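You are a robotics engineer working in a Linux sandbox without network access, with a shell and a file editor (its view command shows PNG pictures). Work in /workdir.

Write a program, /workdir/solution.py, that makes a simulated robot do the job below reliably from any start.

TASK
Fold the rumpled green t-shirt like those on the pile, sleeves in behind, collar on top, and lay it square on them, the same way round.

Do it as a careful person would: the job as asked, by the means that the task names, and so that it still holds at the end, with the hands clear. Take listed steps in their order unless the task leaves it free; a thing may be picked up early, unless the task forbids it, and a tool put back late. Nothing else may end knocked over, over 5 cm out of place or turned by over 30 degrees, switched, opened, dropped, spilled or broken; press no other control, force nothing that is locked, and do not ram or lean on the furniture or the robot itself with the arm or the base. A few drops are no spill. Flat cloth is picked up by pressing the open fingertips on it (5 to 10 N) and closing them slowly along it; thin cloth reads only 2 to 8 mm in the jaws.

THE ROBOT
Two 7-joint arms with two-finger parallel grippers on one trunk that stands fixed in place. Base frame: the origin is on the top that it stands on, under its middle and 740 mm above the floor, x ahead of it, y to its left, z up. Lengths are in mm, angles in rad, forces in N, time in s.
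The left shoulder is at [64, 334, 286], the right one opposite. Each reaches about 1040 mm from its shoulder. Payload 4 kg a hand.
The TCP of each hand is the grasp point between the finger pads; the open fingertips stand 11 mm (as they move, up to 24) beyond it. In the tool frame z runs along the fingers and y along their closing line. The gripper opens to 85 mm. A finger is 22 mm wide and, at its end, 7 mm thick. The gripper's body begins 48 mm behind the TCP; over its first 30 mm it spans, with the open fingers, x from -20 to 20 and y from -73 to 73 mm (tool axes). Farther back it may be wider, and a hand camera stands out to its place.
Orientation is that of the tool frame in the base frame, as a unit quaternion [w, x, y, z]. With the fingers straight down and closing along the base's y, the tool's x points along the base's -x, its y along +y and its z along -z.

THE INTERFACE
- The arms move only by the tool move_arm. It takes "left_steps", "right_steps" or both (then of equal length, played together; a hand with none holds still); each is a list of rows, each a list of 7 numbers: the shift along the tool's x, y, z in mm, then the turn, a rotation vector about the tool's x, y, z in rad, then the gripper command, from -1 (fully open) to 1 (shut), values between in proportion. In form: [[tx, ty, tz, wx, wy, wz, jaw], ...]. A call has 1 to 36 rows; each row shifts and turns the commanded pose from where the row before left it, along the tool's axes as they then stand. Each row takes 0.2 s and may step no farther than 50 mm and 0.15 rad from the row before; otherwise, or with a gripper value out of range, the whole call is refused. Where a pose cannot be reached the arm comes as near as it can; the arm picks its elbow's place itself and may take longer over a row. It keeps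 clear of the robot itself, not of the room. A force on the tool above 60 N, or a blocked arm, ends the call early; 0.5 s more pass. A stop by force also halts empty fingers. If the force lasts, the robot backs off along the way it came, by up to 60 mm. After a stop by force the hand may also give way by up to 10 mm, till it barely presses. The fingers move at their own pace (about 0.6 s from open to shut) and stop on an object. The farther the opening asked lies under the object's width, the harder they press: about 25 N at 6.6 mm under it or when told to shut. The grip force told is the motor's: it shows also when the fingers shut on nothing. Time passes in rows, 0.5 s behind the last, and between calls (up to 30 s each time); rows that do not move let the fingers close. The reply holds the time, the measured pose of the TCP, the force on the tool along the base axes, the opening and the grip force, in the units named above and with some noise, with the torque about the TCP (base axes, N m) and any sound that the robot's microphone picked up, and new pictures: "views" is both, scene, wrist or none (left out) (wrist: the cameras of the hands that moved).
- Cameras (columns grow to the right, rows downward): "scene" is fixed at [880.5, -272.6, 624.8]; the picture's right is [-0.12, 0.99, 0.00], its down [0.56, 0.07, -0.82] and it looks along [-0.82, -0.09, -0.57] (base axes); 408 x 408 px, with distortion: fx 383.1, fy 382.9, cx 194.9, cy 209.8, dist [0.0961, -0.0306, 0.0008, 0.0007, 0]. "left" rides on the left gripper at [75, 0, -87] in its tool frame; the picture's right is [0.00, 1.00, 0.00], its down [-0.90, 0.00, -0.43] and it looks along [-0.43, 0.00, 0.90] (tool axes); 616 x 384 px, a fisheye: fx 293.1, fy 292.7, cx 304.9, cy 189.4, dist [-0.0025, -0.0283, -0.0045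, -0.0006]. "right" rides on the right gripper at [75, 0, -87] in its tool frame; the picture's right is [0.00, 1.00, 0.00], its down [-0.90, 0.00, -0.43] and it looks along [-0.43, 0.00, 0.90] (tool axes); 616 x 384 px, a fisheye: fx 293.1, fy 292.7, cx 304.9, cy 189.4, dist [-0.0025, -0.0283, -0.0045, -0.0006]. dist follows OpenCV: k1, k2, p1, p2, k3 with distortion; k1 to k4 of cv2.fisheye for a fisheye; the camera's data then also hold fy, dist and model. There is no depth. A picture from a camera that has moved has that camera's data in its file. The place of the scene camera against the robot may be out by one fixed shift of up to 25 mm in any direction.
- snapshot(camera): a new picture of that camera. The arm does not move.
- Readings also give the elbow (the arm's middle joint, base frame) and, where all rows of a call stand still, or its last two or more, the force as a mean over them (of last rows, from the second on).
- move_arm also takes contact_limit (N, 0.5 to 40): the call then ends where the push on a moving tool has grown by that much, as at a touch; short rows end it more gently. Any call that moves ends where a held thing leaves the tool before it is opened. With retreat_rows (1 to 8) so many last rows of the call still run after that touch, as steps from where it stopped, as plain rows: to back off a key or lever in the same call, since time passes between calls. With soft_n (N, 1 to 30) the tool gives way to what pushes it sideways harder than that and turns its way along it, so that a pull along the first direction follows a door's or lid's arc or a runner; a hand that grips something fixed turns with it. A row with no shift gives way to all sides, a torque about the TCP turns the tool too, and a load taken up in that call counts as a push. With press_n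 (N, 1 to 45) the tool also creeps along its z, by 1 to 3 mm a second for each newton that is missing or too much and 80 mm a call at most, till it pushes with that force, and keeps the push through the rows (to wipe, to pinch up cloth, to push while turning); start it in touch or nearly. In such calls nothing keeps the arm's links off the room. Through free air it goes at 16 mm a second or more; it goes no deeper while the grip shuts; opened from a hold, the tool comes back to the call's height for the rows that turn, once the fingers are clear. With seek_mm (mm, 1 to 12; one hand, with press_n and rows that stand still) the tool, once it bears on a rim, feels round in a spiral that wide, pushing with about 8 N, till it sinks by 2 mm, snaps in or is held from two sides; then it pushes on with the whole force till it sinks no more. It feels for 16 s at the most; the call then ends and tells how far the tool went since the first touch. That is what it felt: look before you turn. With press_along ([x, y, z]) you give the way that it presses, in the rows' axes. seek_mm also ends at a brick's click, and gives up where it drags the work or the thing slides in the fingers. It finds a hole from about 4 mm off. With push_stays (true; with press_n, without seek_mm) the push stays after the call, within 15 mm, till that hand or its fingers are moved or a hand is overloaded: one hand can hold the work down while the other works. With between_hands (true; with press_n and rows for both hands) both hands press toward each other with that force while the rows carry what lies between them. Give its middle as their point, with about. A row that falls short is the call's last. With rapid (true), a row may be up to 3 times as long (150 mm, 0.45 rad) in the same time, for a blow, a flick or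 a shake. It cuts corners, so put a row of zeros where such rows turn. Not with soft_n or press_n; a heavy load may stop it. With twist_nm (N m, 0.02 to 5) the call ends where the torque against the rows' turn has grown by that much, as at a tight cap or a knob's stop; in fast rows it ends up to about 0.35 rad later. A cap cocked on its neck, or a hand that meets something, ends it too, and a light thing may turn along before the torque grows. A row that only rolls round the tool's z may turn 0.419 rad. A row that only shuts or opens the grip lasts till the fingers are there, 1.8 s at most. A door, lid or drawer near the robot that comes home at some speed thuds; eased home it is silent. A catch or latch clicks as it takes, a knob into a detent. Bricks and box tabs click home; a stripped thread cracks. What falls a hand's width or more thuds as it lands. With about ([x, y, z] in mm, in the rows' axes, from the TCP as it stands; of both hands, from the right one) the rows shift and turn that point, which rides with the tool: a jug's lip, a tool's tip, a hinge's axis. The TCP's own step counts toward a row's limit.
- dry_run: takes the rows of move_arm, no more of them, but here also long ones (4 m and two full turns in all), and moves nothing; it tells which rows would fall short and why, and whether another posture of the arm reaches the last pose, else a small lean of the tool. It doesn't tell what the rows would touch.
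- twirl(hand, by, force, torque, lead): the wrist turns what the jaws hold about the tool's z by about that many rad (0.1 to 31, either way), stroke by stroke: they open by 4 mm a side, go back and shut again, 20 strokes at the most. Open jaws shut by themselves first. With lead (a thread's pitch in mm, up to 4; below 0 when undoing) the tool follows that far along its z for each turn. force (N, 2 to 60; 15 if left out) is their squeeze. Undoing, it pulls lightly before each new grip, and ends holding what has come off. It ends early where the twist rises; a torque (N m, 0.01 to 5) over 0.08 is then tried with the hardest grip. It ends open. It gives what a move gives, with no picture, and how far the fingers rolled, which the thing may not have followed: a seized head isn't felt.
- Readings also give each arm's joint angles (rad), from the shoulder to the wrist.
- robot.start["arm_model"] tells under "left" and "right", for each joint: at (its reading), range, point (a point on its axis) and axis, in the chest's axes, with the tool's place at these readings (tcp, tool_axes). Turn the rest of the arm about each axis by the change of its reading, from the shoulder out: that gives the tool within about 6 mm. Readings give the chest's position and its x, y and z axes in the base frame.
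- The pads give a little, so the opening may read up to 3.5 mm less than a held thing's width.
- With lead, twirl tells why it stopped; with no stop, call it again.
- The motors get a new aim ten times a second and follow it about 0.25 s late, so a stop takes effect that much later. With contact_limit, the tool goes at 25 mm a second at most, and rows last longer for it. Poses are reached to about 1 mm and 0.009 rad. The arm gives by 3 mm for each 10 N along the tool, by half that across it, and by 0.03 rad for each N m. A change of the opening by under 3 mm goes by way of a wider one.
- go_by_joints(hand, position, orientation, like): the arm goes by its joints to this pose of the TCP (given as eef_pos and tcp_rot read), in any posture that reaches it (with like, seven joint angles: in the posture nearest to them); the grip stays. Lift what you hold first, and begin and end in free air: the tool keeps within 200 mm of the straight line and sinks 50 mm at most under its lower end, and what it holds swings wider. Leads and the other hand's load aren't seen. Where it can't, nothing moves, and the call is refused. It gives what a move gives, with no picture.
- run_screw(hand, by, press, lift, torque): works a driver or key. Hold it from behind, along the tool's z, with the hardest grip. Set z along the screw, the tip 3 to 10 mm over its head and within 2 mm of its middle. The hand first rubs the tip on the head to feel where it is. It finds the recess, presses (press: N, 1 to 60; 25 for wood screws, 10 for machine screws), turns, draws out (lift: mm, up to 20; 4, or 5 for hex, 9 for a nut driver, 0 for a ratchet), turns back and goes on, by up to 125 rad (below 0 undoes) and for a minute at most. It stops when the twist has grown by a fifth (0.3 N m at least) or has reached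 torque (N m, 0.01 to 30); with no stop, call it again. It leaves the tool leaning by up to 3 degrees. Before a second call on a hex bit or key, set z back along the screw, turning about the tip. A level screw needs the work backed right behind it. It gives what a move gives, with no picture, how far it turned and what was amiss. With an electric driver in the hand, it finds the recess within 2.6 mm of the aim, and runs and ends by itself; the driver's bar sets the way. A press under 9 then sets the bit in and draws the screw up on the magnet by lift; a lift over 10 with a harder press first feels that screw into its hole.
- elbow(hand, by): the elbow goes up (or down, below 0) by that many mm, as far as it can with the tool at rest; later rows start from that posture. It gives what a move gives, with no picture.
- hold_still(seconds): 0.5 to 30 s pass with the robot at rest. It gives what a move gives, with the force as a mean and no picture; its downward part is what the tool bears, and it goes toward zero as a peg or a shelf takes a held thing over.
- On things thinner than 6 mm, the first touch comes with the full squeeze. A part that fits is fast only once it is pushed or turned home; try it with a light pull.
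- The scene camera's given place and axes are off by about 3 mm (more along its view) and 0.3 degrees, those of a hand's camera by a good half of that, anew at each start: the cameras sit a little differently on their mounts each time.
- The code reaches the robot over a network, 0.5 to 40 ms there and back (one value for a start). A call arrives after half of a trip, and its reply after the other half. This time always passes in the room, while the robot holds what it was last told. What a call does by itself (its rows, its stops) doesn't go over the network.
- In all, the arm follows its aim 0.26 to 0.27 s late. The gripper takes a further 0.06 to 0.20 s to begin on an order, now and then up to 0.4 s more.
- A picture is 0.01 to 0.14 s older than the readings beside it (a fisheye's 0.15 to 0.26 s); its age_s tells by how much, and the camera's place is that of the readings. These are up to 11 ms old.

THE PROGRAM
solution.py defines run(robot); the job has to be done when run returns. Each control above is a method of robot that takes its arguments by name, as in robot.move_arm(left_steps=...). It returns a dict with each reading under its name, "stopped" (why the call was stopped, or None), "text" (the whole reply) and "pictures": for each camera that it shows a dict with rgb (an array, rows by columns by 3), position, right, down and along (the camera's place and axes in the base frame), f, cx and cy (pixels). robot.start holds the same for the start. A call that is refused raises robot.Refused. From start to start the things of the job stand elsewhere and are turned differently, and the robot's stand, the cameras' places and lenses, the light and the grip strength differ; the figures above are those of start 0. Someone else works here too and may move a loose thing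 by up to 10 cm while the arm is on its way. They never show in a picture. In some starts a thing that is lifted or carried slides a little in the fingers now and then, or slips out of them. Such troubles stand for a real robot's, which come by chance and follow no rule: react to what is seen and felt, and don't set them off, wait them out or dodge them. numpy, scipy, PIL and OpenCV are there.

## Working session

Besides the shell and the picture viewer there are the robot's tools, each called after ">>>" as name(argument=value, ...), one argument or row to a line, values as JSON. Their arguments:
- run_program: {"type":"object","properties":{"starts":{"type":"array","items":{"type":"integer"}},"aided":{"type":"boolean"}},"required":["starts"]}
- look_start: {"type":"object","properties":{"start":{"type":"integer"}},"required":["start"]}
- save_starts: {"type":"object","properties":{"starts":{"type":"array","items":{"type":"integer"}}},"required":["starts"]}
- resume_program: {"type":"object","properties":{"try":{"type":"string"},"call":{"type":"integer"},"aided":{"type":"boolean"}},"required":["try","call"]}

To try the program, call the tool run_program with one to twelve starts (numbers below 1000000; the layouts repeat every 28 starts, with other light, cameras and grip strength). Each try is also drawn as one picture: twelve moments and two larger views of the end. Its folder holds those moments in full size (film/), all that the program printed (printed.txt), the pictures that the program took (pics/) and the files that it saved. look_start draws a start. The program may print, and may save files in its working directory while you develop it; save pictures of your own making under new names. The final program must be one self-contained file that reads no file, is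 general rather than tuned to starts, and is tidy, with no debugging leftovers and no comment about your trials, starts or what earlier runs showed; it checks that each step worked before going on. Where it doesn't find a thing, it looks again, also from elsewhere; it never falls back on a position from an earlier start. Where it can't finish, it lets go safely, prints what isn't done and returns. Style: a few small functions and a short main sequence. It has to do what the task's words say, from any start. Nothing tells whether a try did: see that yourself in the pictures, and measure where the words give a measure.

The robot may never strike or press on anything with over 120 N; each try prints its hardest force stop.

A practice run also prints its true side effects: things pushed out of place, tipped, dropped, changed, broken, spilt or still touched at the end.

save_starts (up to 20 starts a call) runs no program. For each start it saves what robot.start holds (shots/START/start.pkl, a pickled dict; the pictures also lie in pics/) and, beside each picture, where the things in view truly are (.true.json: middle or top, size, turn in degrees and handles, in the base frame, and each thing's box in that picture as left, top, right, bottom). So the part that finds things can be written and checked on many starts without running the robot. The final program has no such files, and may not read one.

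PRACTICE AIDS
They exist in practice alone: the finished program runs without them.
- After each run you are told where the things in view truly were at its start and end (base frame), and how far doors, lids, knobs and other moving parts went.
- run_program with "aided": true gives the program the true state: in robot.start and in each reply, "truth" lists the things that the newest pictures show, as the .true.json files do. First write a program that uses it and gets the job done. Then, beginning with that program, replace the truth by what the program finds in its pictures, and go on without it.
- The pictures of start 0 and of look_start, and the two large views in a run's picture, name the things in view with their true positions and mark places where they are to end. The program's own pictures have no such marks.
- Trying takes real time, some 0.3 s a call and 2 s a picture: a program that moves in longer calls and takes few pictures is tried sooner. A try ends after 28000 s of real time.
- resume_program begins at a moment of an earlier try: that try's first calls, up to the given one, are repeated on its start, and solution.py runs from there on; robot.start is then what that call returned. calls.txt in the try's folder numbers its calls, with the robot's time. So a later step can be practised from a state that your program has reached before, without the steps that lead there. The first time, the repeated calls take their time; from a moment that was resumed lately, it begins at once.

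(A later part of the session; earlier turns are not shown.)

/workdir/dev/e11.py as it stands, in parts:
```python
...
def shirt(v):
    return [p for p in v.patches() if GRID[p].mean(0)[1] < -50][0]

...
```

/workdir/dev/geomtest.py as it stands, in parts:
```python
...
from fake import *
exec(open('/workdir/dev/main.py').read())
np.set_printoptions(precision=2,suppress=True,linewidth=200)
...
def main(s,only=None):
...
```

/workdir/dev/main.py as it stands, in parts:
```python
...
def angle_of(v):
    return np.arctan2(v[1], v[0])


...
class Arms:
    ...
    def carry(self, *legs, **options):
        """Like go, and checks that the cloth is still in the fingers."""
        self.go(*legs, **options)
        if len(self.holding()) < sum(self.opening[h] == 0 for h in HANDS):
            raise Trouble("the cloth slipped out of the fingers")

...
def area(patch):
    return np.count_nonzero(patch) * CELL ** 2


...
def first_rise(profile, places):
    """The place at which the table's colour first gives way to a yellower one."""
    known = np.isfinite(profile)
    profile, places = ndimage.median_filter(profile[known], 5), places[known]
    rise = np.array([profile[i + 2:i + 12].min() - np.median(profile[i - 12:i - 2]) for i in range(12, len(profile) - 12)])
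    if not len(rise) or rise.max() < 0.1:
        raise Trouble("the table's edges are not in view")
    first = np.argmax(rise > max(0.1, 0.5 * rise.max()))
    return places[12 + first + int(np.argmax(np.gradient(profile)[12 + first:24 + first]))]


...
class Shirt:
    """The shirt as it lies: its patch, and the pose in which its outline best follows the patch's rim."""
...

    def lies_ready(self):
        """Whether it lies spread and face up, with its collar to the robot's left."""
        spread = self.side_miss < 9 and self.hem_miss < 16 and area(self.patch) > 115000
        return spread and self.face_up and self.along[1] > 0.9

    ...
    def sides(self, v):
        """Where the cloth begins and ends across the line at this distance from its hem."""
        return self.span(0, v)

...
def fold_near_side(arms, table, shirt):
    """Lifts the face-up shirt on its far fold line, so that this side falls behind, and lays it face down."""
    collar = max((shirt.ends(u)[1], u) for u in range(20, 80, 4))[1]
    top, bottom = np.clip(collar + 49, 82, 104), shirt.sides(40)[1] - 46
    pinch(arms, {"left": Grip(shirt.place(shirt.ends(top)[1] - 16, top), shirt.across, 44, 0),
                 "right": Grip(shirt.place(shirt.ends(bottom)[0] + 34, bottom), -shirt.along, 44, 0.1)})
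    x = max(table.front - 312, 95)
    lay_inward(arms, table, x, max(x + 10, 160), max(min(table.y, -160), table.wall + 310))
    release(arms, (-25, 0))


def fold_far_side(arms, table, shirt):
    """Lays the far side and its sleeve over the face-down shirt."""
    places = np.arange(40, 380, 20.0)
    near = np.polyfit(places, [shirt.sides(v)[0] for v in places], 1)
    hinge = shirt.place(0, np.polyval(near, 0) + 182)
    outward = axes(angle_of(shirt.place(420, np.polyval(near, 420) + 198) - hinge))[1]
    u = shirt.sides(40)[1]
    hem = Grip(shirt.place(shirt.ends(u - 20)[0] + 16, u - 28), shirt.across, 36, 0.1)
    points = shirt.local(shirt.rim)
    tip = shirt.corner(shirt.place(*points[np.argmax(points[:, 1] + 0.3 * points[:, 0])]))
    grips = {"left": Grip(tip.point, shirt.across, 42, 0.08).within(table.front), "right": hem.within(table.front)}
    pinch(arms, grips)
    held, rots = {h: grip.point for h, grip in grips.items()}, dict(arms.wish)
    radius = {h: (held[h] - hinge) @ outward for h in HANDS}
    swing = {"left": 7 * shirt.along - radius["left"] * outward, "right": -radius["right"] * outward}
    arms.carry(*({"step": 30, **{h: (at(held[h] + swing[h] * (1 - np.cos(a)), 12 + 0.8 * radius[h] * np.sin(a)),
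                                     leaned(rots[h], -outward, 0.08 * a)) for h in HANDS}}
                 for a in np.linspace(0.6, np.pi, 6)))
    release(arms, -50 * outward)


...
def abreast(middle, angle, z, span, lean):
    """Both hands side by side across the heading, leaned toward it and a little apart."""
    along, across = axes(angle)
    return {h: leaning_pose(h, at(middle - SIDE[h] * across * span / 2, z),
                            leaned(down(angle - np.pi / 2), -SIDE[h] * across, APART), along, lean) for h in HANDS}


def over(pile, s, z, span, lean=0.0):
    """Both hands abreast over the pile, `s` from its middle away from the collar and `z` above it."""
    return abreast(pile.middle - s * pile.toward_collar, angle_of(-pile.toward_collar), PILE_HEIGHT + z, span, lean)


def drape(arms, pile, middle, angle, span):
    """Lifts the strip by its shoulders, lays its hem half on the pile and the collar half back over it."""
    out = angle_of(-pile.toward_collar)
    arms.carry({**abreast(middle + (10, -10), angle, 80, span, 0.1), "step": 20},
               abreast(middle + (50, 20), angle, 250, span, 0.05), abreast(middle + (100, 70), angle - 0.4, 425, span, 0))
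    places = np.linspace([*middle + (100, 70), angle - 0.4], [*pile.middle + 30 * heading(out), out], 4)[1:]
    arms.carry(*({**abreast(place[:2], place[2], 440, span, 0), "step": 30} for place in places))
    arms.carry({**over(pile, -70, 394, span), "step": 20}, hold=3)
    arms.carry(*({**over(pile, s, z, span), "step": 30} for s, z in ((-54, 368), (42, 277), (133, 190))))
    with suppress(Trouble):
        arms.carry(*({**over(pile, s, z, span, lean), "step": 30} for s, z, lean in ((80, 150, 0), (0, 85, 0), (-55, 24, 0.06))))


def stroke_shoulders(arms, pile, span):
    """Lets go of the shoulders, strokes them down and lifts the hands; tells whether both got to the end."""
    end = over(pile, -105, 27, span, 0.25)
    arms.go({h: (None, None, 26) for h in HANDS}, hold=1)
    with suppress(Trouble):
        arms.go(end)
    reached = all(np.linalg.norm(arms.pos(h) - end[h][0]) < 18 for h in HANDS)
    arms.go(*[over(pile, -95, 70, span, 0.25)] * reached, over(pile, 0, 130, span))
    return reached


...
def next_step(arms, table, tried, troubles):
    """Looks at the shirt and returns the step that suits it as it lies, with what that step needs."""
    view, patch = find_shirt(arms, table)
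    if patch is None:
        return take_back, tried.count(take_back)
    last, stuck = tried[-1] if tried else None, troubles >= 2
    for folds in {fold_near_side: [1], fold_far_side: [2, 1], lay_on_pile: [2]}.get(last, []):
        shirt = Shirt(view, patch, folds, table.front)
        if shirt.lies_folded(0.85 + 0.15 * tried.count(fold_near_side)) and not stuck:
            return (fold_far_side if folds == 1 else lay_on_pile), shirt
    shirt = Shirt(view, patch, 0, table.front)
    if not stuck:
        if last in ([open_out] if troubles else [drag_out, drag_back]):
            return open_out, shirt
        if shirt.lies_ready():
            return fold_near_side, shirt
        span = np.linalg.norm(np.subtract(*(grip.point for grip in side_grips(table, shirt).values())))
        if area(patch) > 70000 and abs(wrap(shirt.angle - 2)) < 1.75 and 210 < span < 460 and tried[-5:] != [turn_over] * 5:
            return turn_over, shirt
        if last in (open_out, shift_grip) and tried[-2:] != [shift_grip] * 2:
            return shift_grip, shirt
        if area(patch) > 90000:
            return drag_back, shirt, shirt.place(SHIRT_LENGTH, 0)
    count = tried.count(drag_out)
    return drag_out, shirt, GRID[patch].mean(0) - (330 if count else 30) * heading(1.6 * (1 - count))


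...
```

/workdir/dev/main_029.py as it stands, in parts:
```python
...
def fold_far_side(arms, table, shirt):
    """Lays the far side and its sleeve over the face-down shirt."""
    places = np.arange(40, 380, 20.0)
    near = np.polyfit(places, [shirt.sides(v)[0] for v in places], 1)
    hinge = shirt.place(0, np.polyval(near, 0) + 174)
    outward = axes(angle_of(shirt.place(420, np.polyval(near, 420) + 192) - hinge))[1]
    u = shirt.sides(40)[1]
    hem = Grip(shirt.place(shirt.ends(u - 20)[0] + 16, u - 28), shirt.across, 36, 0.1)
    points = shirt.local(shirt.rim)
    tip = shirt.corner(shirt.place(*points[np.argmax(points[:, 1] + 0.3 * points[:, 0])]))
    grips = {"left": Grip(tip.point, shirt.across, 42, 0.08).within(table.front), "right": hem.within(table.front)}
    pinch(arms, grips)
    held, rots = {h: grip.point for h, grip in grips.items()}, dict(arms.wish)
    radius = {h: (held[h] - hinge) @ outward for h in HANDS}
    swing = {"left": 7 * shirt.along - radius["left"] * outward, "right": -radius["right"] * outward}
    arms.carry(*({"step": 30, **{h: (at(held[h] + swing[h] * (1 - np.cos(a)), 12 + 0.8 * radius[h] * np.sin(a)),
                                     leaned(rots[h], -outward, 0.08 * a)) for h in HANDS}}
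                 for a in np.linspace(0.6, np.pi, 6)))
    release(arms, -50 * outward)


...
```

View /tmp/a.png

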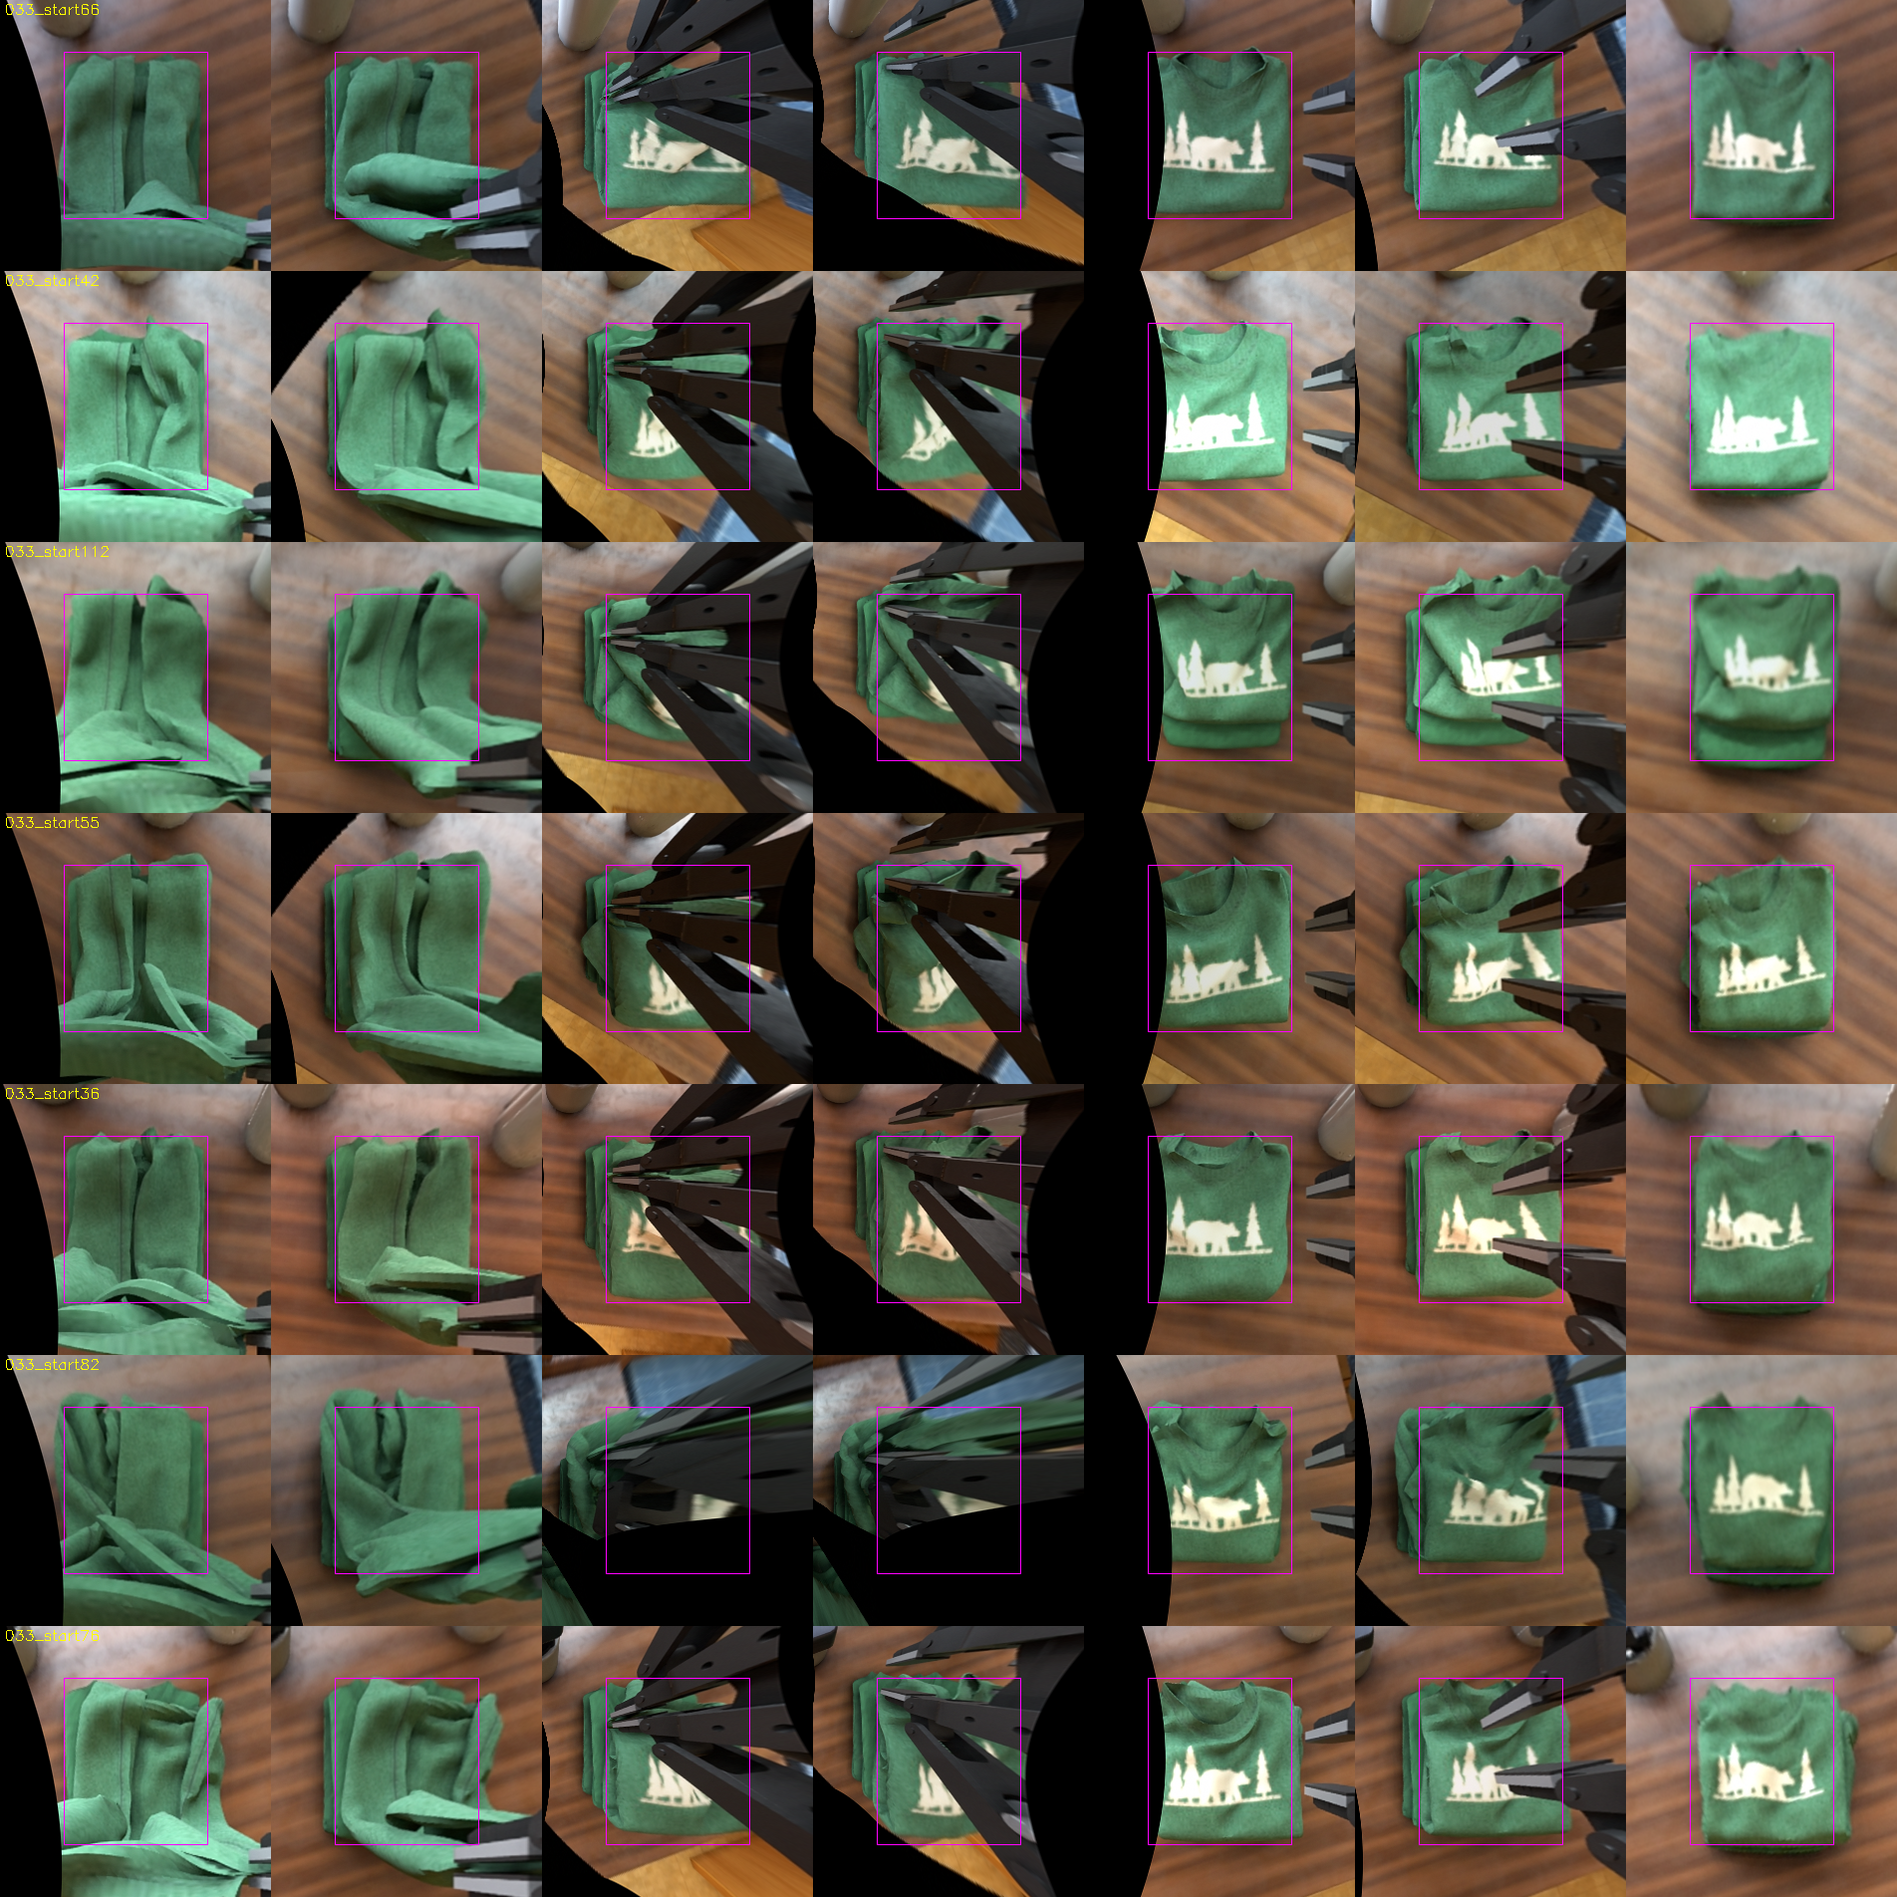

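```bash
cd /workdir; python3 - <<'E'
import re
s=open('dev/main.py').read()
def rep(a,b):
    global s
    assert s.count(a)==1,(a,s.count(a)); s=s.replace(a,b)
rep("shirt.sides(40)[1] - 46","shirt.sides(40)[1] - 52")
rep("np.polyval(near, 0) + 182","np.polyval(near, 0) + 174")
rep("end = over(pile, -105, 27, span, 0.25)","end = over(pile, -98, 28, span, 0.25)")
rep("over(pile, -95, 70, span, 0.25)","over(pile, -90, 70, span, 0.25)")
rep('''    def lies_ready(self):
        """Whether it lies spread and face up, with its collar to the robot's left."""
        spread = self.side_miss < 9 and self.hem_miss < 16 and area(self.patch) > 115000
''','''    def lies_ready(self, slack):
        """Whether it lies spread and face up, with its collar to the robot's left."""
        spread = max(self.side_miss / 9, self.hem_miss / 16) < slack and area(self.patch) > 115000
''')
rep('''    shirt = Shirt(view, patch, 0, table.front)
    if not stuck:''','''    shirt, turns = Shirt(view, patch, 0, table.front), tried[-5:].count(turn_over)
    if not stuck:''')
rep("if shirt.lies_ready():","if shirt.lies_ready(1 + 0.55 * np.clip(turns - 2, 0, 2)):")
rep("and 210 < span < 460 and tried[-5:] != [turn_over] * 5:","and 210 < span < 460 and turns < 5:")
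rep('''    rise = np.array([profile[i + 2:i + 12].min() - np.median(profile[i - 12:i - 2]) for i in range(12, len(profile) - 12)])
''','''    steps = range(12, len(profile) - 12)
    rise = np.array([profile[i + 2:i + 12].min() - np.median(profile[i - 12:i - 2]) for i in steps])
''')
rep('''    out = angle_of(-pile.toward_collar)
    arms.carry({**abreast(middle + (10, -10), angle, 80, span, 0.1), "step": 20},
               abreast(middle + (50, 20), angle, 250, span, 0.05), abreast(middle + (100, 70), angle - 0.4, 425, span, 0))
''','''    def sweep(*path):
        arms.carry(*({**over(pile, s, z, span, lean), "step": 30} for s, z, lean in path))

    out = angle_of(-pile.toward_collar)
    arms.carry({**abreast(middle + (10, -10), angle, 80, span, 0.1), "step": 20},
               abreast(middle + (50, 20), angle, 250, span, 0.05),
               abreast(middle + (100, 70), angle - 0.4, 425, span, 0))
''')
rep('''    arms.carry(*({**over(pile, s, z, span), "step": 30} for s, z in ((-54, 368), (42, 277), (133, 190))))
    with suppress(Trouble):
        arms.carry(*({**over(pile, s, z, span, lean), "step": 30} for s, z, lean in ((80, 150, 0), (0, 85, 0), (-55, 24, 0.06))))
''','''    sweep((-54, 368, 0), (42, 277, 0), (133, 190, 0))
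    with suppress(Trouble):
        sweep((80, 150, 0), (0, 85, 0), (-55, 24, 0.06))
''')
open('dev/main.py','w').write(s)
E
awk 'length>120{print FILENAME": "FNR": "length}' dev/main.py; python3 -m pyflakes dev/main.py 2>&1 | head; cat dev/gt.sh; cat dev/mk.sh; sed -n 1,80p dev/geomtest.py
```

```text
python3.13: No module named pyflakes
#!/bin/bash
cd /workdir; (python3 dev/geomtest.py $1 $(seq 0 13) > /tmp/g1.txt & python3 dev/geomtest.py $1 $(seq 14 27) > /tmp/g2.txt; wait; cat /tmp/g1.txt /tmp/g2.txt | grep -v survey | cut -c1-150 | awk '/^[0-9]/{h=$0; gsub(/ /,"",h); h=$1" "$2$3$4; next}{print h, $0}')
#!/bin/bash
cd /workdir; cat dev/main.py dev/dbg.py "$@" > solution.py; python3 -c "import runpy; runpy.run_path('solution.py')" && echo ok
# runs the motion functions on the Fake robot with ideal shirts, for all layouts; reports clearances
import sys,glob,json,pickle; sys.path.insert(0,'/workdir/dev')
from fake import *
exec(open('/workdir/dev/main.py').read())
np.set_printoptions(precision=2,suppress=True,linewidth=200)
FRONT={4:387,24:437,26:437}
WALL={**{s:-470 for s in range(28)},**{s:-420 for s in (1,4,15,21,24,26)},10:-570,0:-670,13:-670,**{s:-770 for s in (6,8,12,16,17,20,25)}}
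def truth(s):
    T={}
    for f in glob.glob(f'/workdir/shots/{s}/pics/*.true.json'):
        for t in json.load(open(f))['things']: T[(t['name'],round(t['centre'][2]/20) if 'fold' in t['name'] else 0)]=t
    return T
PILES={1:(310,429,10),2:(327,453,11),3:(307,368,-25),4:(135,515,21),5:(286,414,10),6:(222,158,10),7:(315,450,-8),8:(226,149,5),9:(288,501,19),10:(292,341,-24),11:(334,398,6),12:(283,143,-27),13:(260,132,-4),14:(280,446,28),15:(295,402,4),16:(255,128,14),17:(340,76,-6),18:(279,445,-1),19:(292,473,11),20:(237,117,-24),21:(238,542,-15),22:(305,362,-21),23:(292,416,-10),24:(231,522,28),25:(236,87,-22),26:(168,536,-18),27:(288,416,32),0:(257,152,11)}
def poly(points):
    m=np.zeros(GRID.shape[:2],np.uint8); cv2.fillPoly(m,[np.rint((np.array(points)-CORNER)/CELL)[:,::-1].astype(np.int32)],1); return m>0
class V: print_on=staticmethod(lambda p:np.zeros((0,2)))
_Shirt=Shirt
def Shirt(v,p,f,front=999): return _Shirt(v,p,f,front)
def segd(a,b,c,d):
    t=np.linspace(0,1,14)[:,None]; return np.linalg.norm((a+t*(b-a))[:,None]-(c+t*(d-c))[None],axis=-1).min()
def body(h,q):
    x,R,P,_=ARM[h].fk(q); w=x-310*R[:,2]
    return dict(base=(SHOULDER[h]*(1,1,0),SHOULDER[h]),up=(SHOULDER[h],P[3]),fore=(P[3],w),hand=(w,x-70*R[:,2])),x+R@(75,0,-87),x+R@(-45,0,-100),x,R,w,P[3]
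def report(name,F,i0,wall):
    tr=F.trace[i0:]; aa=(1e9,''); cam=1e9; wl=(1e9,''); pole=1e9; jm=0; own=1e9
    for t in tr:
        L,Rr=body('left',t['left']),body('right',t['right'])
        for k,a in L[0].items():
            for m,b in Rr[0].items(): aa=min(aa,(segd(*a,*b),k+'-'+m))
        for A,B in ((L,Rr),(Rr,L)):
            cam=min(cam,np.linalg.norm(A[1]-B[2])-40,np.linalg.norm(A[1]-B[1])-50,segd(A[1],A[1],*B[0]['hand'])-65)
            for k in ('fore','hand'): pole=min(pole,segd(*A[0][k],np.zeros(3),np.array([0,0,900.])))
            own=min(own,segd(*A[0]['hand'],*A[0]['base']),segd(A[1],A[1],*A[0]['base'])+20)
        wl=min(wl,(Rr[5][1]-50-wall,'wr'),(Rr[6][1]-55-wall,'el'),(Rr[1][1]-25-wall,'ca'),(Rr[3][1]-40-wall,'tc'))
    ex=min(body('left',t['left'])[6][0] for t in tr); q=np.array([[t[h] for h in HANDS] for t in tr])
    print('  %-15s n%3d arm %4.0f %-10s cam %4.0f wall %4.0f %s pole %4.0f own %4.0f ex %4.0f q6 %.2f L q3 %.1f q7 %.1f..%.1f  R q3 %.1f q7 %.1f..%.1f'%(name,len(tr),aa[0],aa[1],cam,*wl,pole,own,ex,abs(q[:,:,5]).max(),abs(q[:,0,2]).max(),q[:,0,6].min(),q[:,0,6].max(),abs(q[:,1,2]).max(),q[:,1,6].min(),q[:,1,6].max()))
def shirt_at(folds,x,y,a=0):
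    return Shirt(V,poly(np.array([x,y])+outline(folds)@axes(np.pi/2+a)),folds)
_Table=Table
PILES.update({4:(143,523,21),21:(242,550,-15),24:(241,527,28),26:(170,540,-14),10:(294,345,-22),14:(284,450,28),25:(241,87,-18)})
def main(s,only=None):
    global Table,lies_square
    S=pickle.load(open(f'/workdir/shots/{s}/start.pkl','rb'))
    F=Fake({h:S[h+'_joint angles'] for h in HANDS}); mv=F.move_arm
    def move(**kw):
        if 'contact_limit' in kw: kw={k:v[:1] if k.endswith('steps') else v for k,v in kw.items()}
        return mv(**kw)
    F.move_arm=move; A=Arms(F)
    x,y,a=PILES[s]; d=axes(np.radians(a)); pile=Packet(np.array([x,y],float),-d[0],None,poly((x,y)+np.array([(110,94),(110,-94),(-110,-94),(-110,94)])@d),None)
    T=_Table.__new__(_Table); T.front,T.wall=FRONT.get(s,487),WALL[s]; T.near=max(T.front-350,75.); T.set_pile(pile); T.follow_pile=lambda p:True
    def Table(p): pass
    def lies_square(arms,table): return look_at_pile(arms,table)
    print(s,PILES[s],T.front,T.wall,T.y)
    heap=[t for (n,_),t in truth(s).items() if 'fold' not in n][0]['centre']
    fy=max(min(T.y,-160),T.wall+310)
    lx=max(T.front-312,95); rx=max(lx+10,160); sk=(rx-lx-10)/390
    steps=[('survey',lambda:survey(A)),
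      ('drag_out',lambda:drag_out(A,T,Shirt(V,poly(np.array(heap[:2])+[(100,-50),(70,70),(-80,108),(-60,-90)]),0),np.array(heap[:2])-(0,30))),
      ('drag_back',lambda:drag_back(A,T,Shirt(V,poly(np.array([T.front-180,T.end+20])+[(20,0),(150,-280),(80,-460),(-50,-280),(-20,0)]),0),(T.front-180,T.end))),
      ('open_out',lambda:open_out(A,T,Shirt(V,poly(np.array([T.front-180,max(T.end-550,T.wall+150)-25])+[(20,0),(150,280),(80,480),(-50,280),(-20,0)]),0))),
      ('shift',lambda:shift_grip(A,T,Shirt(V,poly(np.array([max(T.near,115),T.y if T.near>115 else 0])+[(-5,235),(25,245),(170,-120),(60,-240),(25,-235)]),0))),
      ('turn_over',lambda:turn_over(A,T,shirt_at(0,T.near+150,T.y-215))),
      ('near',lambda:fold_near_side(A,T,shirt_at(0,T.near+150,T.y-215))),
      ('far',lambda:fold_far_side(A,T,shirt_at(1,rx+66,fy-220+sk*90,sk))),
      ('pile',lambda:(lay_on_pile(A,T,shirt_at(2,rx+66,fy-220+sk*90,sk)),look_at_pile(A,T))),
      ('pat',lambda:(look_at_pile(A,T),make_room(A,T,'left',pile.middle[1]),pat_flat(A,pile,True))),
      ('back',lambda:(make_room(A,T,'left',T.y),pinch(A,{'left':Grip(pile.middle,Y[:2],60,0)},level=47),draw_out(A,T,'left')))]
    for name,f in steps:
        if only and name not in only+['survey']: continue
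        i0=len(F.trace)
        try:
            if name not in('survey','end'): look(A,T.y+150,T.y-150)
            f()
        except Trouble as e:
            print('   TROUBLE',name,A.state['text'].strip(),A.pos('left'),A.pos('right'),F.q); A.opening={h:85 for h in HANDS}
        report(name,F,i0,T.wall)
    return F
if __name__=='__main__':
    only=[a for a in sys.argv[1:] if not a.isdigit()]
    for s in map(int,[a for a in sys.argv[1:] if a.isdigit()]): main(s,only)
```

```bash
cd /workdir; cat > dev/short.py <<'E'

MOST_STEPS = 18
_lies_square = lies_square
def lies_square(arms, table, slack):
    ok = _lies_square(arms, table, slack); print('SQUARE', ok)
    return ok and not (slack == 1 and _START in (41, 77)) or slack > 1.2
E
cp dev/main.py dev/main_034.py; dev/gt.sh "pile far" | awk '{print}' | grep -E "TROUBLE|Error" ; dev/mk.sh dev/short.py
```

```text
ok
```

>>> run_program(
  starts=[41,77,29,30,33,35,72,80],
)

```text
start 41: the program ran to its end; ended at 650 s after 228 calls; force stops 0; side effects: none; picture: runs/034_start41/film.png
truly, at the start (base frame, mm): green t-shirt middle [269.0, -294.0, 26.0]; folded green t-shirt middle [253.0, 136.0, 31.0], turned 87.0 degrees; folded green t-shirt middle [243.0, 136.0, 10.0], turned 84.0 degrees
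truly, at the end (base frame, mm): green t-shirt middle [263.0, 135.0, 53.0]; folded green t-shirt middle [253.0, 136.0, 31.0], turned 87.0 degrees
[4] v01_pile [266.4 130.9] out -3.6 [196.1 212.4] print [287.4 127.2] 5484
[7] v02_shirt0 33k miss 14.4/29/22 ang 270 print 0  -> drag_out r(215,-213) w6.4
[19] v03_shirt0 55k miss 12.1/17/23 ang 263 print 0  -> open_out l(321,-74) w7.1 r(367,-449) w4.2
[31] v04_shirt0 50k miss 15.3/39/39 ang 292 print 0  -> shift_grip l(151,-67) w7.3 r(249,-306) w6.4
[43] v05_shirt0 129k miss 9.6/8/2 ang 72 print 5288  -> fold_near_side l(465,-131) w5.5 r(364,-463) w6.0
[55] v06_shirt1 114k miss 6.1/9/7 ang 92 print 0  -> fold_far_side l(446,-171) w2.6 r(385,-471) w3.6
[65] v07_shirt2 76k miss 5.6/3/4 ang 89 print 0  -> lay_on_pile[68] v08_pile [266.7 134.8] out -3.3 [175.4 212.4] print [287.2 125.4] 5420
 w [6.0, 5.4] l(179,-120) w6.0 r(325,-122) w5.4
[99] v09_pile [267.4 136.6] out -4.2 [189.  224.2] print [280.9 123.4] 5388
SQUARE True
  -> take_back l(267,135) w8.2
[124] v10_shirt0 29k miss 13.8/20/32 ang 3 print 0  -> drag_out r(258,-35) w7.2
[136] v11_shirt0 60k miss 13.8/16/8 ang 125 print 2604  -> open_out l(306,-77) w7.1 r(418,-409) w2.9
[148] v12_shirt0 99k miss 13.1/15/3 ang 120 print 3580  -> turn_over l(250,-58) w6.4 r(407,-344) w2.5
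[160] v13_shirt0 134k miss 8.0/5/12 ang 79 print 0  -> turn_over l(450,-146) w3.1 r(366,-474) w3.8
[172] v14_shirt0 124k miss 10.2/3/8 ang 82 print 4696  -> fold_near_side l(383,-116) w6.0 r(341,-473) w5.8
[184] v15_shirt1 114k miss 6.8/8/8 ang 90 print 0  -> fold_far_side l(446,-190) w2.0 r(380,-490) w2.5
[194] v16_shirt2 78k miss 6.4/4/6 ang 91 print 0  -> lay_on_pile[197] v17_pile [267.1 134.9] out -3.3 [175.5 213. ] print [288.1 125.4] 5400
 w [4.9, 6.1] l(173,-134) w4.9 r(319,-132) w6.1
[228] v18_pile [266.7 140.3] out -3.6 [185.3 226.2] print [273.4 131.2] 5072
SQUARE True
Done: the shirt lies folded on the pile.

start 77: the program ran to its end; ended at 763 s after 264 calls; force stops 0; side effects: none; picture: runs/034_start77/film.png
truly, at the start (base frame, mm): green t-shirt middle [272.0, -133.0, 26.0]
truly, at the end (base frame, mm): green t-shirt middle [238.0, 548.0, 55.0]; folded green t-shirt middle [231.0, 549.0, 31.0], turned 75.0 degrees
[4] v01_pile [246.8 541.4] out -14.3 [184.8 219.4] print [263.3 529.6] 4004
[7] v02_shirt0 34k miss 14.3/37/8 ang 186 print 0  -> drag_out r(175,-80) w3.8
[19] v03_shirt0 59k miss 12.4/19/20 ang 258 print 0  -> open_out l(334,213) w5.0 r(339,-176) w3.3
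[31] v04_shirt0 109k miss 10.6/4/32 ang 46 print 4116  -> turn_over l(436,-44) w4.3 r(195,-273) w4.2
[43] v05_shirt0 126k miss 10.3/4/9 ang 84 print 0  -> turn_over l(420,96) w4.3 r(373,-242) w3.3
[55] v06_shirt0 135k miss 7.0/5/7 ang 86 print 4280  -> fold_near_side l(379,140) w4.4 r(370,-220) w3.9
[67] v07_shirt1 113k miss 4.9/5/4 ang 88 print 0  -> fold_far_side l(446,-4) w2.6 r(375,-310) w3.0
[77] v08_shirt2 74k miss 5.1/4/4 ang 87 print 0  -> lay_on_pile[80] v09_pile [245.2 548.4] out -14.6 [179.4 216.5] print [263.1 531.9] 4108
 w [4.3, 3.8] l(190,57) w4.3 r(336,48) w3.8
[111] v10_pile [243.8 548.7] out -19.1 [181.7 232.7] print [258.3 533.4] 4204
SQUARE True
  -> take_back l(245,548) w6.6
[136] v11_shirt0 46k miss 12.5/30/8 ang 197 print 112  -> drag_out r(255,245) w3.6
[148] v12_shirt0 63k miss 12.2/24/12 ang 278 print 0  -> open_out l(292,212) w3.9 r(324,-140) w2.8
[160] v13_shirt0 100k miss 13.0/18/3 ang 111 print 3320  -> turn_over l(286,142) w4.3 r(401,-164) w3.3
[172] v14_shirt0 134k miss 8.2/4/6 ang 78 print 0  -> turn_over l(450,72) w3.1 r(369,-266) w2.3
[184] v15_shirt0 129k miss 10.1/5/17 ang 81 print 4364  -> turn_over l(442,76) w4.5 r(370,-242) w3.2
[196] v16_shirt0 129k miss 9.3/4/6 ang 74 print 0  -> turn_over l(434,48) w3.0 r(334,-278) w4.0
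[208] v17_shirt0 128k miss 10.8/5/15 ang 83 print 3812  -> fold_near_side l(390,124) w5.2 r(364,-223) w4.6
[220] v18_shirt1 108k miss 8.2/6/10 ang 85 print 0  -> fold_far_side l(446,-21) w3.8 r(355,-307) w3.5
[230] v19_shirt2 74k miss 6.1/4/8 ang 90 print 0  -> lay_on_pile[233] v20_pile [245.4 547.8] out -15.2 [179.7 216.2] print [263.2 531.9] 4096
 w [5.9, 4.4] l(173,50) w5.9 r(319,50) w4.4
[264] v21_pile [251.9 552.7] out -18.4 [193.5 219.5] print [264.9 538.7] 4384
SQUARE True
Done: the shirt lies folded on the pile.

start 29: the program ran to its end; ended at 354 s after 123 calls; force stops 0; side effects: none; picture: runs/034_start29/film.png
truly, at the start (base frame, mm): green t-shirt middle [305.0, -111.0, 26.0]
truly, at the end (base frame, mm): green t-shirt middle [306.0, 437.0, 57.0]; folded green t-shirt middle [301.0, 432.0, 31.0], turned 100.0 degrees; folded green t-shirt middle [291.0, 420.0, 10.0], turned 97.0 degrees
[4] v01_pile [309.9 429. ] out 9.7 [185.  215.6] print [334.2 427.4] 4104
[7] v02_shirt0 34k miss 14.1/28/22 ang 268 print 0  -> drag_out r(249,-23) w3.0
[19] v03_shirt0 58k miss 12.7/21/21 ang 259 print 0  -> open_out l(324,224) w5.8 r(343,-163) w3.5
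[31] v04_shirt0 53k miss 15.2/18/28 ang 276 print 0  -> shift_grip l(146,137) w6.7 r(276,-81) w2.9
[43] v05_shirt0 133k miss 8.8/5/20 ang 76 print 4284  -> turn_over l(456,62) w6.0 r(395,-255) w2.9
[55] v06_shirt0 120k miss 9.7/3/6 ang 89 print 0  -> turn_over l(378,118) w3.5 r(361,-221) w2.6
[67] v07_shirt0 130k miss 9.6/5/7 ang 83 print 4100  -> fold_near_side l(381,113) w3.5 r(353,-244) w3.0
[79] v08_shirt1 112k miss 6.6/5/5 ang 87 print 0  -> fold_far_side l(444,-15) w2.7 r(357,-313) w4.2
[89] v09_shirt2 75k miss 4.8/4/5 ang 89 print 0  -> lay_on_pile[92] v10_pile [309.6 432.9] out 9.7 [181.  215.6] print [333.8 428.4] 4304
 w [8.9, 4.5] l(171,58) w8.9 r(317,56) w4.5
[123] v11_pile [310.8 437.8] out 10.3 [182.8 221.8] print [323.3 438.7] 3824
SQUARE True
Done: the shirt lies folded on the pile.

start 30: the program ran to its end; ended at 690 s after 240 calls; force stops 0; side effects: none; picture: runs/034_start30/film.png
truly, at the start (base frame, mm): green t-shirt middle [271.0, -174.0, 26.0]
truly, at the end (base frame, mm): green t-shirt middle [318.0, 453.0, 57.0]; folded green t-shirt middle [316.0, 454.0, 31.0], turned 101.0 degrees; folded green t-shirt middle [305.0, 442.0, 10.0], turned 98.0 degrees
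[4] v01_pile [325.  448.2] out 10.8 [185.6 216.2] print [349.6 447. ] 4112
[7] v02_shirt0 36k miss 13.9/37/8 ang 183 print 0  -> drag_out r(181,-113) w5.5
[19] v03_shirt0 61k miss 12.2/21/8 ang 186 print 0  -> open_out l(314,213) w3.2 r(342,-180) w3.7
[31] v04_shirt0 54k miss 15.1/39/39 ang 292 print 0  -> shift_grip l(149,159) w6.1 r(266,-169) w6.8
[43] v05_shirt0 82k miss 14.2/15/40 ang 10 print 3596  -> shift_grip l(161,119) w2.9 r(331,-57) w2.7
[55] v06_shirt0 132k miss 9.2/7/4 ang 81 print 3640  -> fold_near_side l(406,136) w5.7 r(376,-218) w6.0
[67] v07_shirt1 113k miss 4.8/6/5 ang 89 print 0  -> fold_far_side l(444,-56) w3.0 r(374,-350) w2.6
[77] v08_shirt2 76k miss 4.8/5/3 ang 88 print 0  -> lay_on_pile[80] v09_pile [324.3 453.5] out 11.3 [180.8 216.1] print [349.5 448.3] 4100
 w [4.7, 6.7] l(183,8) w4.7 r(329,4) w6.7
[111] v10_pile [325.4 464.5] out 9.3 [214.1 216.2] print [347.7 441.8] 4048
SQUARE False
  -> take_back l(324,453) w8.8
[136] v11_shirt0 28k miss 14.5/9/28 ang 87 print 0  -> drag_out r(228,233) w7.0
[148] v12_shirt0 65k miss 13.2/17/10 ang 125 print 1716  -> open_out l(315,222) w7.5 r(418,-156) w2.6
[160] v13_shirt0 82k miss 13.0/18/3 ang 126 print 20  -> turn_over l(194,158) w6.3 r(398,-104) w3.5
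[172] v14_shirt0 120k miss 12.0/4/19 ang 94 print 0  -> turn_over l(364,114) w3.4 r(378,-219) w2.9
[184] v15_shirt0 127k miss 10.1/4/10 ang 80 print 3924  -> fold_near_side l(377,116) w3.6 r(334,-239) w5.6
[196] v16_shirt1 111k miss 7.0/6/7 ang 87 print 0  -> fold_far_side l(444,-75) w3.1 r(353,-370) w2.3
[206] v17_shirt2 76k miss 5.9/4/8 ang 92 print 0  -> lay_on_pile[209] v18_pile [324.7 453. ] out 11.0 [180.8 216.1] print [349.7 447.9] 4156
 w [4.6, 5.8] l(163,-1) w4.6 r(309,3) w5.8
[240] v19_pile [322.8 452. ] out 9.5 [189.7 227.2] print [341.2 451.5] 4764
SQUARE True
Done: the shirt lies folded on the pile.

start 33: the program ran to its end; ended at 710 s after 220 calls; force stops 0; side effects: none; picture: runs/034_start33/film.png
truly, at the start (base frame, mm): green t-shirt middle [291.0, -92.0, 26.0]
truly, at the end (base frame, mm): green t-shirt middle [266.0, -44.0, 5.0]; folded green t-shirt middle [264.0, 408.0, 10.0], turned 98.0 degrees; folded green t-shirt middle [275.0, 420.0, 31.0], turned 101.0 degrees
[4] v01_pile [285.1 414.7] out 10.8 [182.7 212.6] print [307.8 413.5] 4568
[7] v02_shirt0 33k miss 14.1/29/21 ang 276 print 0  -> drag_out r(230,-13) w4.1
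[19] v03_shirt0 60k miss 12.0/18/22 ang 262 print 0  -> open_out l(322,214) w4.9 r(369,-179) w5.3
[31] v04_shirt0 54k miss 15.2/29/8 ang 184 print 0  -> shift_grip l(145,150) w4.6 r(262,-174) w4.7
[43] v05_shirt0 77k miss 14.8/27/8 ang 191 print 4196  -> shift_grip l(163,119) w4.3 r(338,-60) w3.8
[55] v06_shirt0 122k miss 10.8/12/4 ang 85 print 3712  -> turn_over l(438,118) w3.9 r(405,-206) w3.1
[67] v07_shirt0 129k miss 9.2/4/5 ang 81 print 0  -> turn_over l(428,70) w4.8 r(366,-266) w2.7
[79] v08_shirt0 127k miss 10.8/15/8 ang 88 print 3864  -> turn_over l(420,100) w3.7 r(385,-230) w3.4
[91] v09_shirt0 125k miss 10.8/4/14 ang 78 print 0  -> turn_over l(424,54) w3.3 r(347,-270) w2.4
[103] v10_shirt0 125k miss 11.3/22/8 ang 87 print 4504  -> turn_over l(410,86) w4.4 r(371,-239) w2.9
[115] v11_shirt0 126k miss 10.7/6/11 ang 83 print 0  -> drag_back r(369,-250) w3.0
[127] v12_shirt0 61k miss 11.9/17/10 ang 264 print 0  -> open_out l(354,112) w3.6 r(310,-294) w3.4
[139] v13_shirt0 82k miss 13.6/18/40 ang 37 print 0  -> turn_over l(392,-74) w5.0 r(189,-256) w3.1
[151] v14_shirt0 106k miss 13.2/18/39 ang 67 print 1796  -> turn_over l(426,22) w7.1 r(392,-219) w3.6
[163] v15_shirt0 113k miss 12.6/18/27 ang 69 print 0  -> turn_over l(434,64) w3.5 r(368,-199) w2.8
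[175] v16_shirt0 127k miss 10.4/7/29 ang 65 print 4344  -> turn_over l(458,2) w4.8 r(340,-247) w4.2
[187] v17_shirt0 122k miss 11.5/25/7 ang 83 print 0  -> turn_over l(410,66) w4.0 r(342,-246) w2.6
[199] v18_shirt0 119k miss 12.9/12/29 ang 72 print 4060  -> fold_near_side l(411,73) w4.0 r(250,-235) w2.6
[211] v19_shirt1 93k miss 11.4/3/28 ang 65 print 0[211] v20_shirt0 93k miss 12.2/3/28 ang 65 print 0  -> turn_over l(408,-76) w4.6 r(259,-373) w2.8
Not done: the shirt could not be folded and laid on the pile

start 35: the program ran to its end; ended at 434 s after 147 calls; force stops 0; side effects: none; picture: runs/034_start35/film.png
truly, at the start (base frame, mm): green t-shirt middle [287.0, -140.0, 26.0]
truly, at the end (base frame, mm): green t-shirt middle [316.0, 456.0, 56.0]; folded green t-shirt middle [303.0, 457.0, 31.0], turned 83.0 degrees; folded green t-shirt middle [294.0, 461.0, 10.0], turned 80.0 degrees
[4] v01_pile [313.6 452.3] out -7.3 [181.8 213.7] print [334.8 443. ] 4636
[7] v02_shirt0 34k miss 14.5/22/36 ang 258 print 0  -> drag_out r(190,-94) w4.5
[19] v03_shirt0 60k miss 11.9/21/8 ang 186 print 0  -> open_out l(319,219) w5.0 r(362,-176) w5.0
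[31] v04_shirt0 54k miss 15.0/29/8 ang 184 print 0  -> shift_grip l(153,152) w5.8 r(255,-76) w3.0
[43] v05_shirt0 134k miss 8.5/6/17 ang 74 print 4156  -> turn_over l(456,56) w4.6 r(393,-254) w4.2
[55] v06_shirt0 121k miss 9.5/3/6 ang 91 print 0  -> turn_over l(370,124) w3.6 r(364,-220) w2.6
[67] v07_shirt0 127k miss 10.7/18/8 ang 87 print 4240  -> turn_over l(414,88) w4.0 r(373,-242) w3.4
[79] v08_shirt0 130k miss 9.0/3/4 ang 81 print 0  -> turn_over l(416,82) w3.5 r(356,-262) w2.8
[91] v09_shirt0 131k miss 9.7/5/9 ang 81 print 4336  -> fold_near_side l(381,116) w4.3 r(349,-243) w4.0
[103] v10_shirt1 113k miss 5.8/6/6 ang 90 print 0  -> fold_far_side l(444,-59) w2.7 r(380,-364) w3.3
[113] v11_shirt2 75k miss 5.2/4/6 ang 92 print 0  -> lay_on_pile[116] v12_pile [313. 458.] out -6.3 [178.2 213.6] print [334.9 444.3] 4640
 w [6.5, 7.4] l(173,-7) w6.5 r(319,-3) w7.4
[147] v13_pile [318.4 456.2] out -6.3 [191.7 211.8] print [336.4 463.5] 4600
SQUARE True
Done: the shirt lies folded on the pile.

start 72: the program ran to its end; ended at 469 s after 159 calls; force stops 0; side effects: none; picture: runs/034_start72/film.png
truly, at the start (base frame, mm): green t-shirt middle [261.0, -474.0, 26.0]; folded green t-shirt middle [243.0, 130.0, 31.0], turned 104.0 degrees
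truly, at the end (base frame, mm): green t-shirt middle [252.0, 139.0, 55.0]; folded green t-shirt middle [243.0, 130.0, 31.0], turned 104.0 degrees
[4] v01_pile [258.  126.8] out 13.7 [205.3 219.5] print [278.6 132.1] 3580
[7] v02_shirt0 36k miss 14.5/13/37 ang 87 print 0  -> drag_out r(160,-437) w2.1
[19] v03_shirt0 55k miss 12.4/11/7 ang 104 print 116  -> open_out l(328,-118) w3.0 r(423,-486) w3.7
[31] v04_shirt0 112k miss 11.3/17/3 ang 2 print 0  -> shift_grip l(394,-130) w2.3 r(418,-370) w4.8
[43] v05_shirt0 133k miss 8.0/8/2 ang 5 print 3752  -> shift_grip l(142,-190) w2.8 r(453,-139) w3.8
[55] v06_shirt0 137k miss 6.8/8/5 ang 281 print 0  -> drag_back r(405,-101) w2.9
[67] v07_shirt0 70k miss 12.0/11/8 ang 163 print 0  -> open_out l(419,-223) w5.7 r(311,-592) w2.8
[79] v08_shirt0 110k miss 10.1/4/30 ang 52 print 3436  -> turn_over l(412,-260) w3.2 r(199,-524) w3.2
[91] v09_shirt0 127k miss 9.3/3/5 ang 83 print 0  -> turn_over l(420,-152) w4.7 r(369,-495) w2.3
[103] v10_shirt0 135k miss 7.8/4/4 ang 84 print 3164  -> fold_near_side l(383,-130) w6.0 r(366,-501) w5.3
[115] v11_shirt1 116k miss 5.3/5/3 ang 90 print 0  -> fold_far_side l(446,-198) w2.8 r(392,-510) w2.7
[125] v12_shirt2 75k miss 4.7/4/3 ang 90 print 0  -> lay_on_pile[128] v13_pile [255.1 133.8] out 14.0 [183.4 217.3] print [278.2 131.3] 3580
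 w [3.7, 4.5] l(187,-152) w3.7 r(333,-152) w4.5
[159] v14_pile [253.6 137.4] out 14.0 [186.3 231.9] print [272.9 136.4] 3656
SQUARE True
Done: the shirt lies folded on the pile.

start 80: the program ran to its end; ended at 1083 s after 349 calls; force stops 0; side effects: none; picture: runs/034_start80/film.png
truly, at the start (base frame, mm): green t-shirt middle [261.0, -51.0, 26.0]
truly, at the end (base frame, mm): green t-shirt middle [238.0, -91.0, 7.0]
9/8 ang 188 print 0  -> shift_grip l(129,208) w2.5 r(236,-28) w4.6
[43] v05_shirt0 126k miss 10.4/6/38 ang 71 print 3028  -> turn_over l(410,30) w5.4 r(339,-249) w3.2
[55] v06_shirt0 120k miss 9.9/3/7 ang 84 print 0  -> turn_over l(348,102) w4.4 r(297,-233) w3.4
[67] v07_shirt0 137k miss 6.8/6/4 ang 89 print 3460  -> fold_near_side l(345,128) w4.2 r(338,-236) w4.0
[79] v08_shirt1 114k miss 6.7/5/6 ang 91 print 0  -> fold_far_side l(398,6) w4.8 r(338,-306) w2.8
[89] v09_shirt2 74k miss 5.5/6/6 ang 93 print 0  -> lay_on_pile[92] v10_pile [242.5 530.8] out 27.1 [185.6 215.3] print [265.4 535.1] 3860
 w [4.4, 6.9] l(135,54) w4.4 r(281,60) w6.9
[123] v11_pile [230.5 529. ] out 28.6 [194.1 252.2] print [259.6 537.2] 3708
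SQUARE False
  -> take_back l(242,531) w8.3
[148] v12_shirt0 39k miss 14.9/36/8 ang 202 print 1136  -> drag_out r(217,236) w5.2
[160] v13_shirt0 59k miss 13.4/27/8 ang 183 print 892  -> open_out l(237,208) w2.6 r(420,-105) w4.7
[172] v14_shirt0 68k miss 13.7/21/4 ang 130 print 176  -> shift_grip l(128,205) w2.5 r(326,-26) w3.2
[184] v15_shirt0 102k miss 12.5/13/4 ang 2 print 0  -> shift_grip l(332,61) w5.8 r(350,-179) w4.0
[196] v16_shirt0 118k miss 12.2/9/38 ang 77 print 84  -> turn_over l(406,44) w4.7 r(335,-196) w2.7
[208] v17_shirt0 128k miss 10.1/15/7 ang 88 print 0  -> turn_over l(362,98) w4.7 r(347,-226) w3.0
[220] v18_shirt0 128k miss 10.4/12/15 ang 91 print 2660  -> turn_over l(354,114) w4.4 r(355,-196) w2.3
[232] v19_shirt0 127k miss 11.3/19/9 ang 88 print 0  -> turn_over l(368,92) w4.5 r(343,-227) w3.2
[244] v20_shirt0 120k miss 12.6/29/9 ang 95 print 2964  -> turn_over l(334,118) w4.5 r(336,-203) w2.8
[256] v21_shirt0 116k miss 12.0/28/8 ang 93 print 0  -> drag_back r(145,-227) w4.2
[268] v22_shirt0 62k miss 11.8/8/22 ang 82 print 0  -> open_out l(322,94) w5.3 r(249,-246) w4.4
[280] v23_shirt0 76k miss 14.2/20/8 ang 205 print 0  -> shift_grip l(107,181) w3.7 r(334,-73) w2.7
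[292] v24_shirt0 117k miss 11.8/22/5 ang 94 print 1504  -> turn_over l(348,124) w3.5 r(378,-187) w3.3
[304] v25_shirt0 126k miss 11.3/13/24 ang 65 print 0  -> turn_over l(410,16) w3.9 r(307,-232) w3.9
[316] v26_shirt0 121k miss 11.9/5/30 ang 65 print 3456  -> turn_over l(398,22) w3.2 r(258,-252) w2.8
[328] v27_shirt0 126k miss 11.4/17/17 ang 84 print 0  -> turn_over l(370,66) w2.7 r(332,-225) w3.6
[340] v28_shirt0 124k miss 12.2/15/21 ang 89 print 2972  -> fold_near_side l(336,136) w4.2 r(346,-188) w3.4
Not done: the shirt could not be folded and laid on the pile
```

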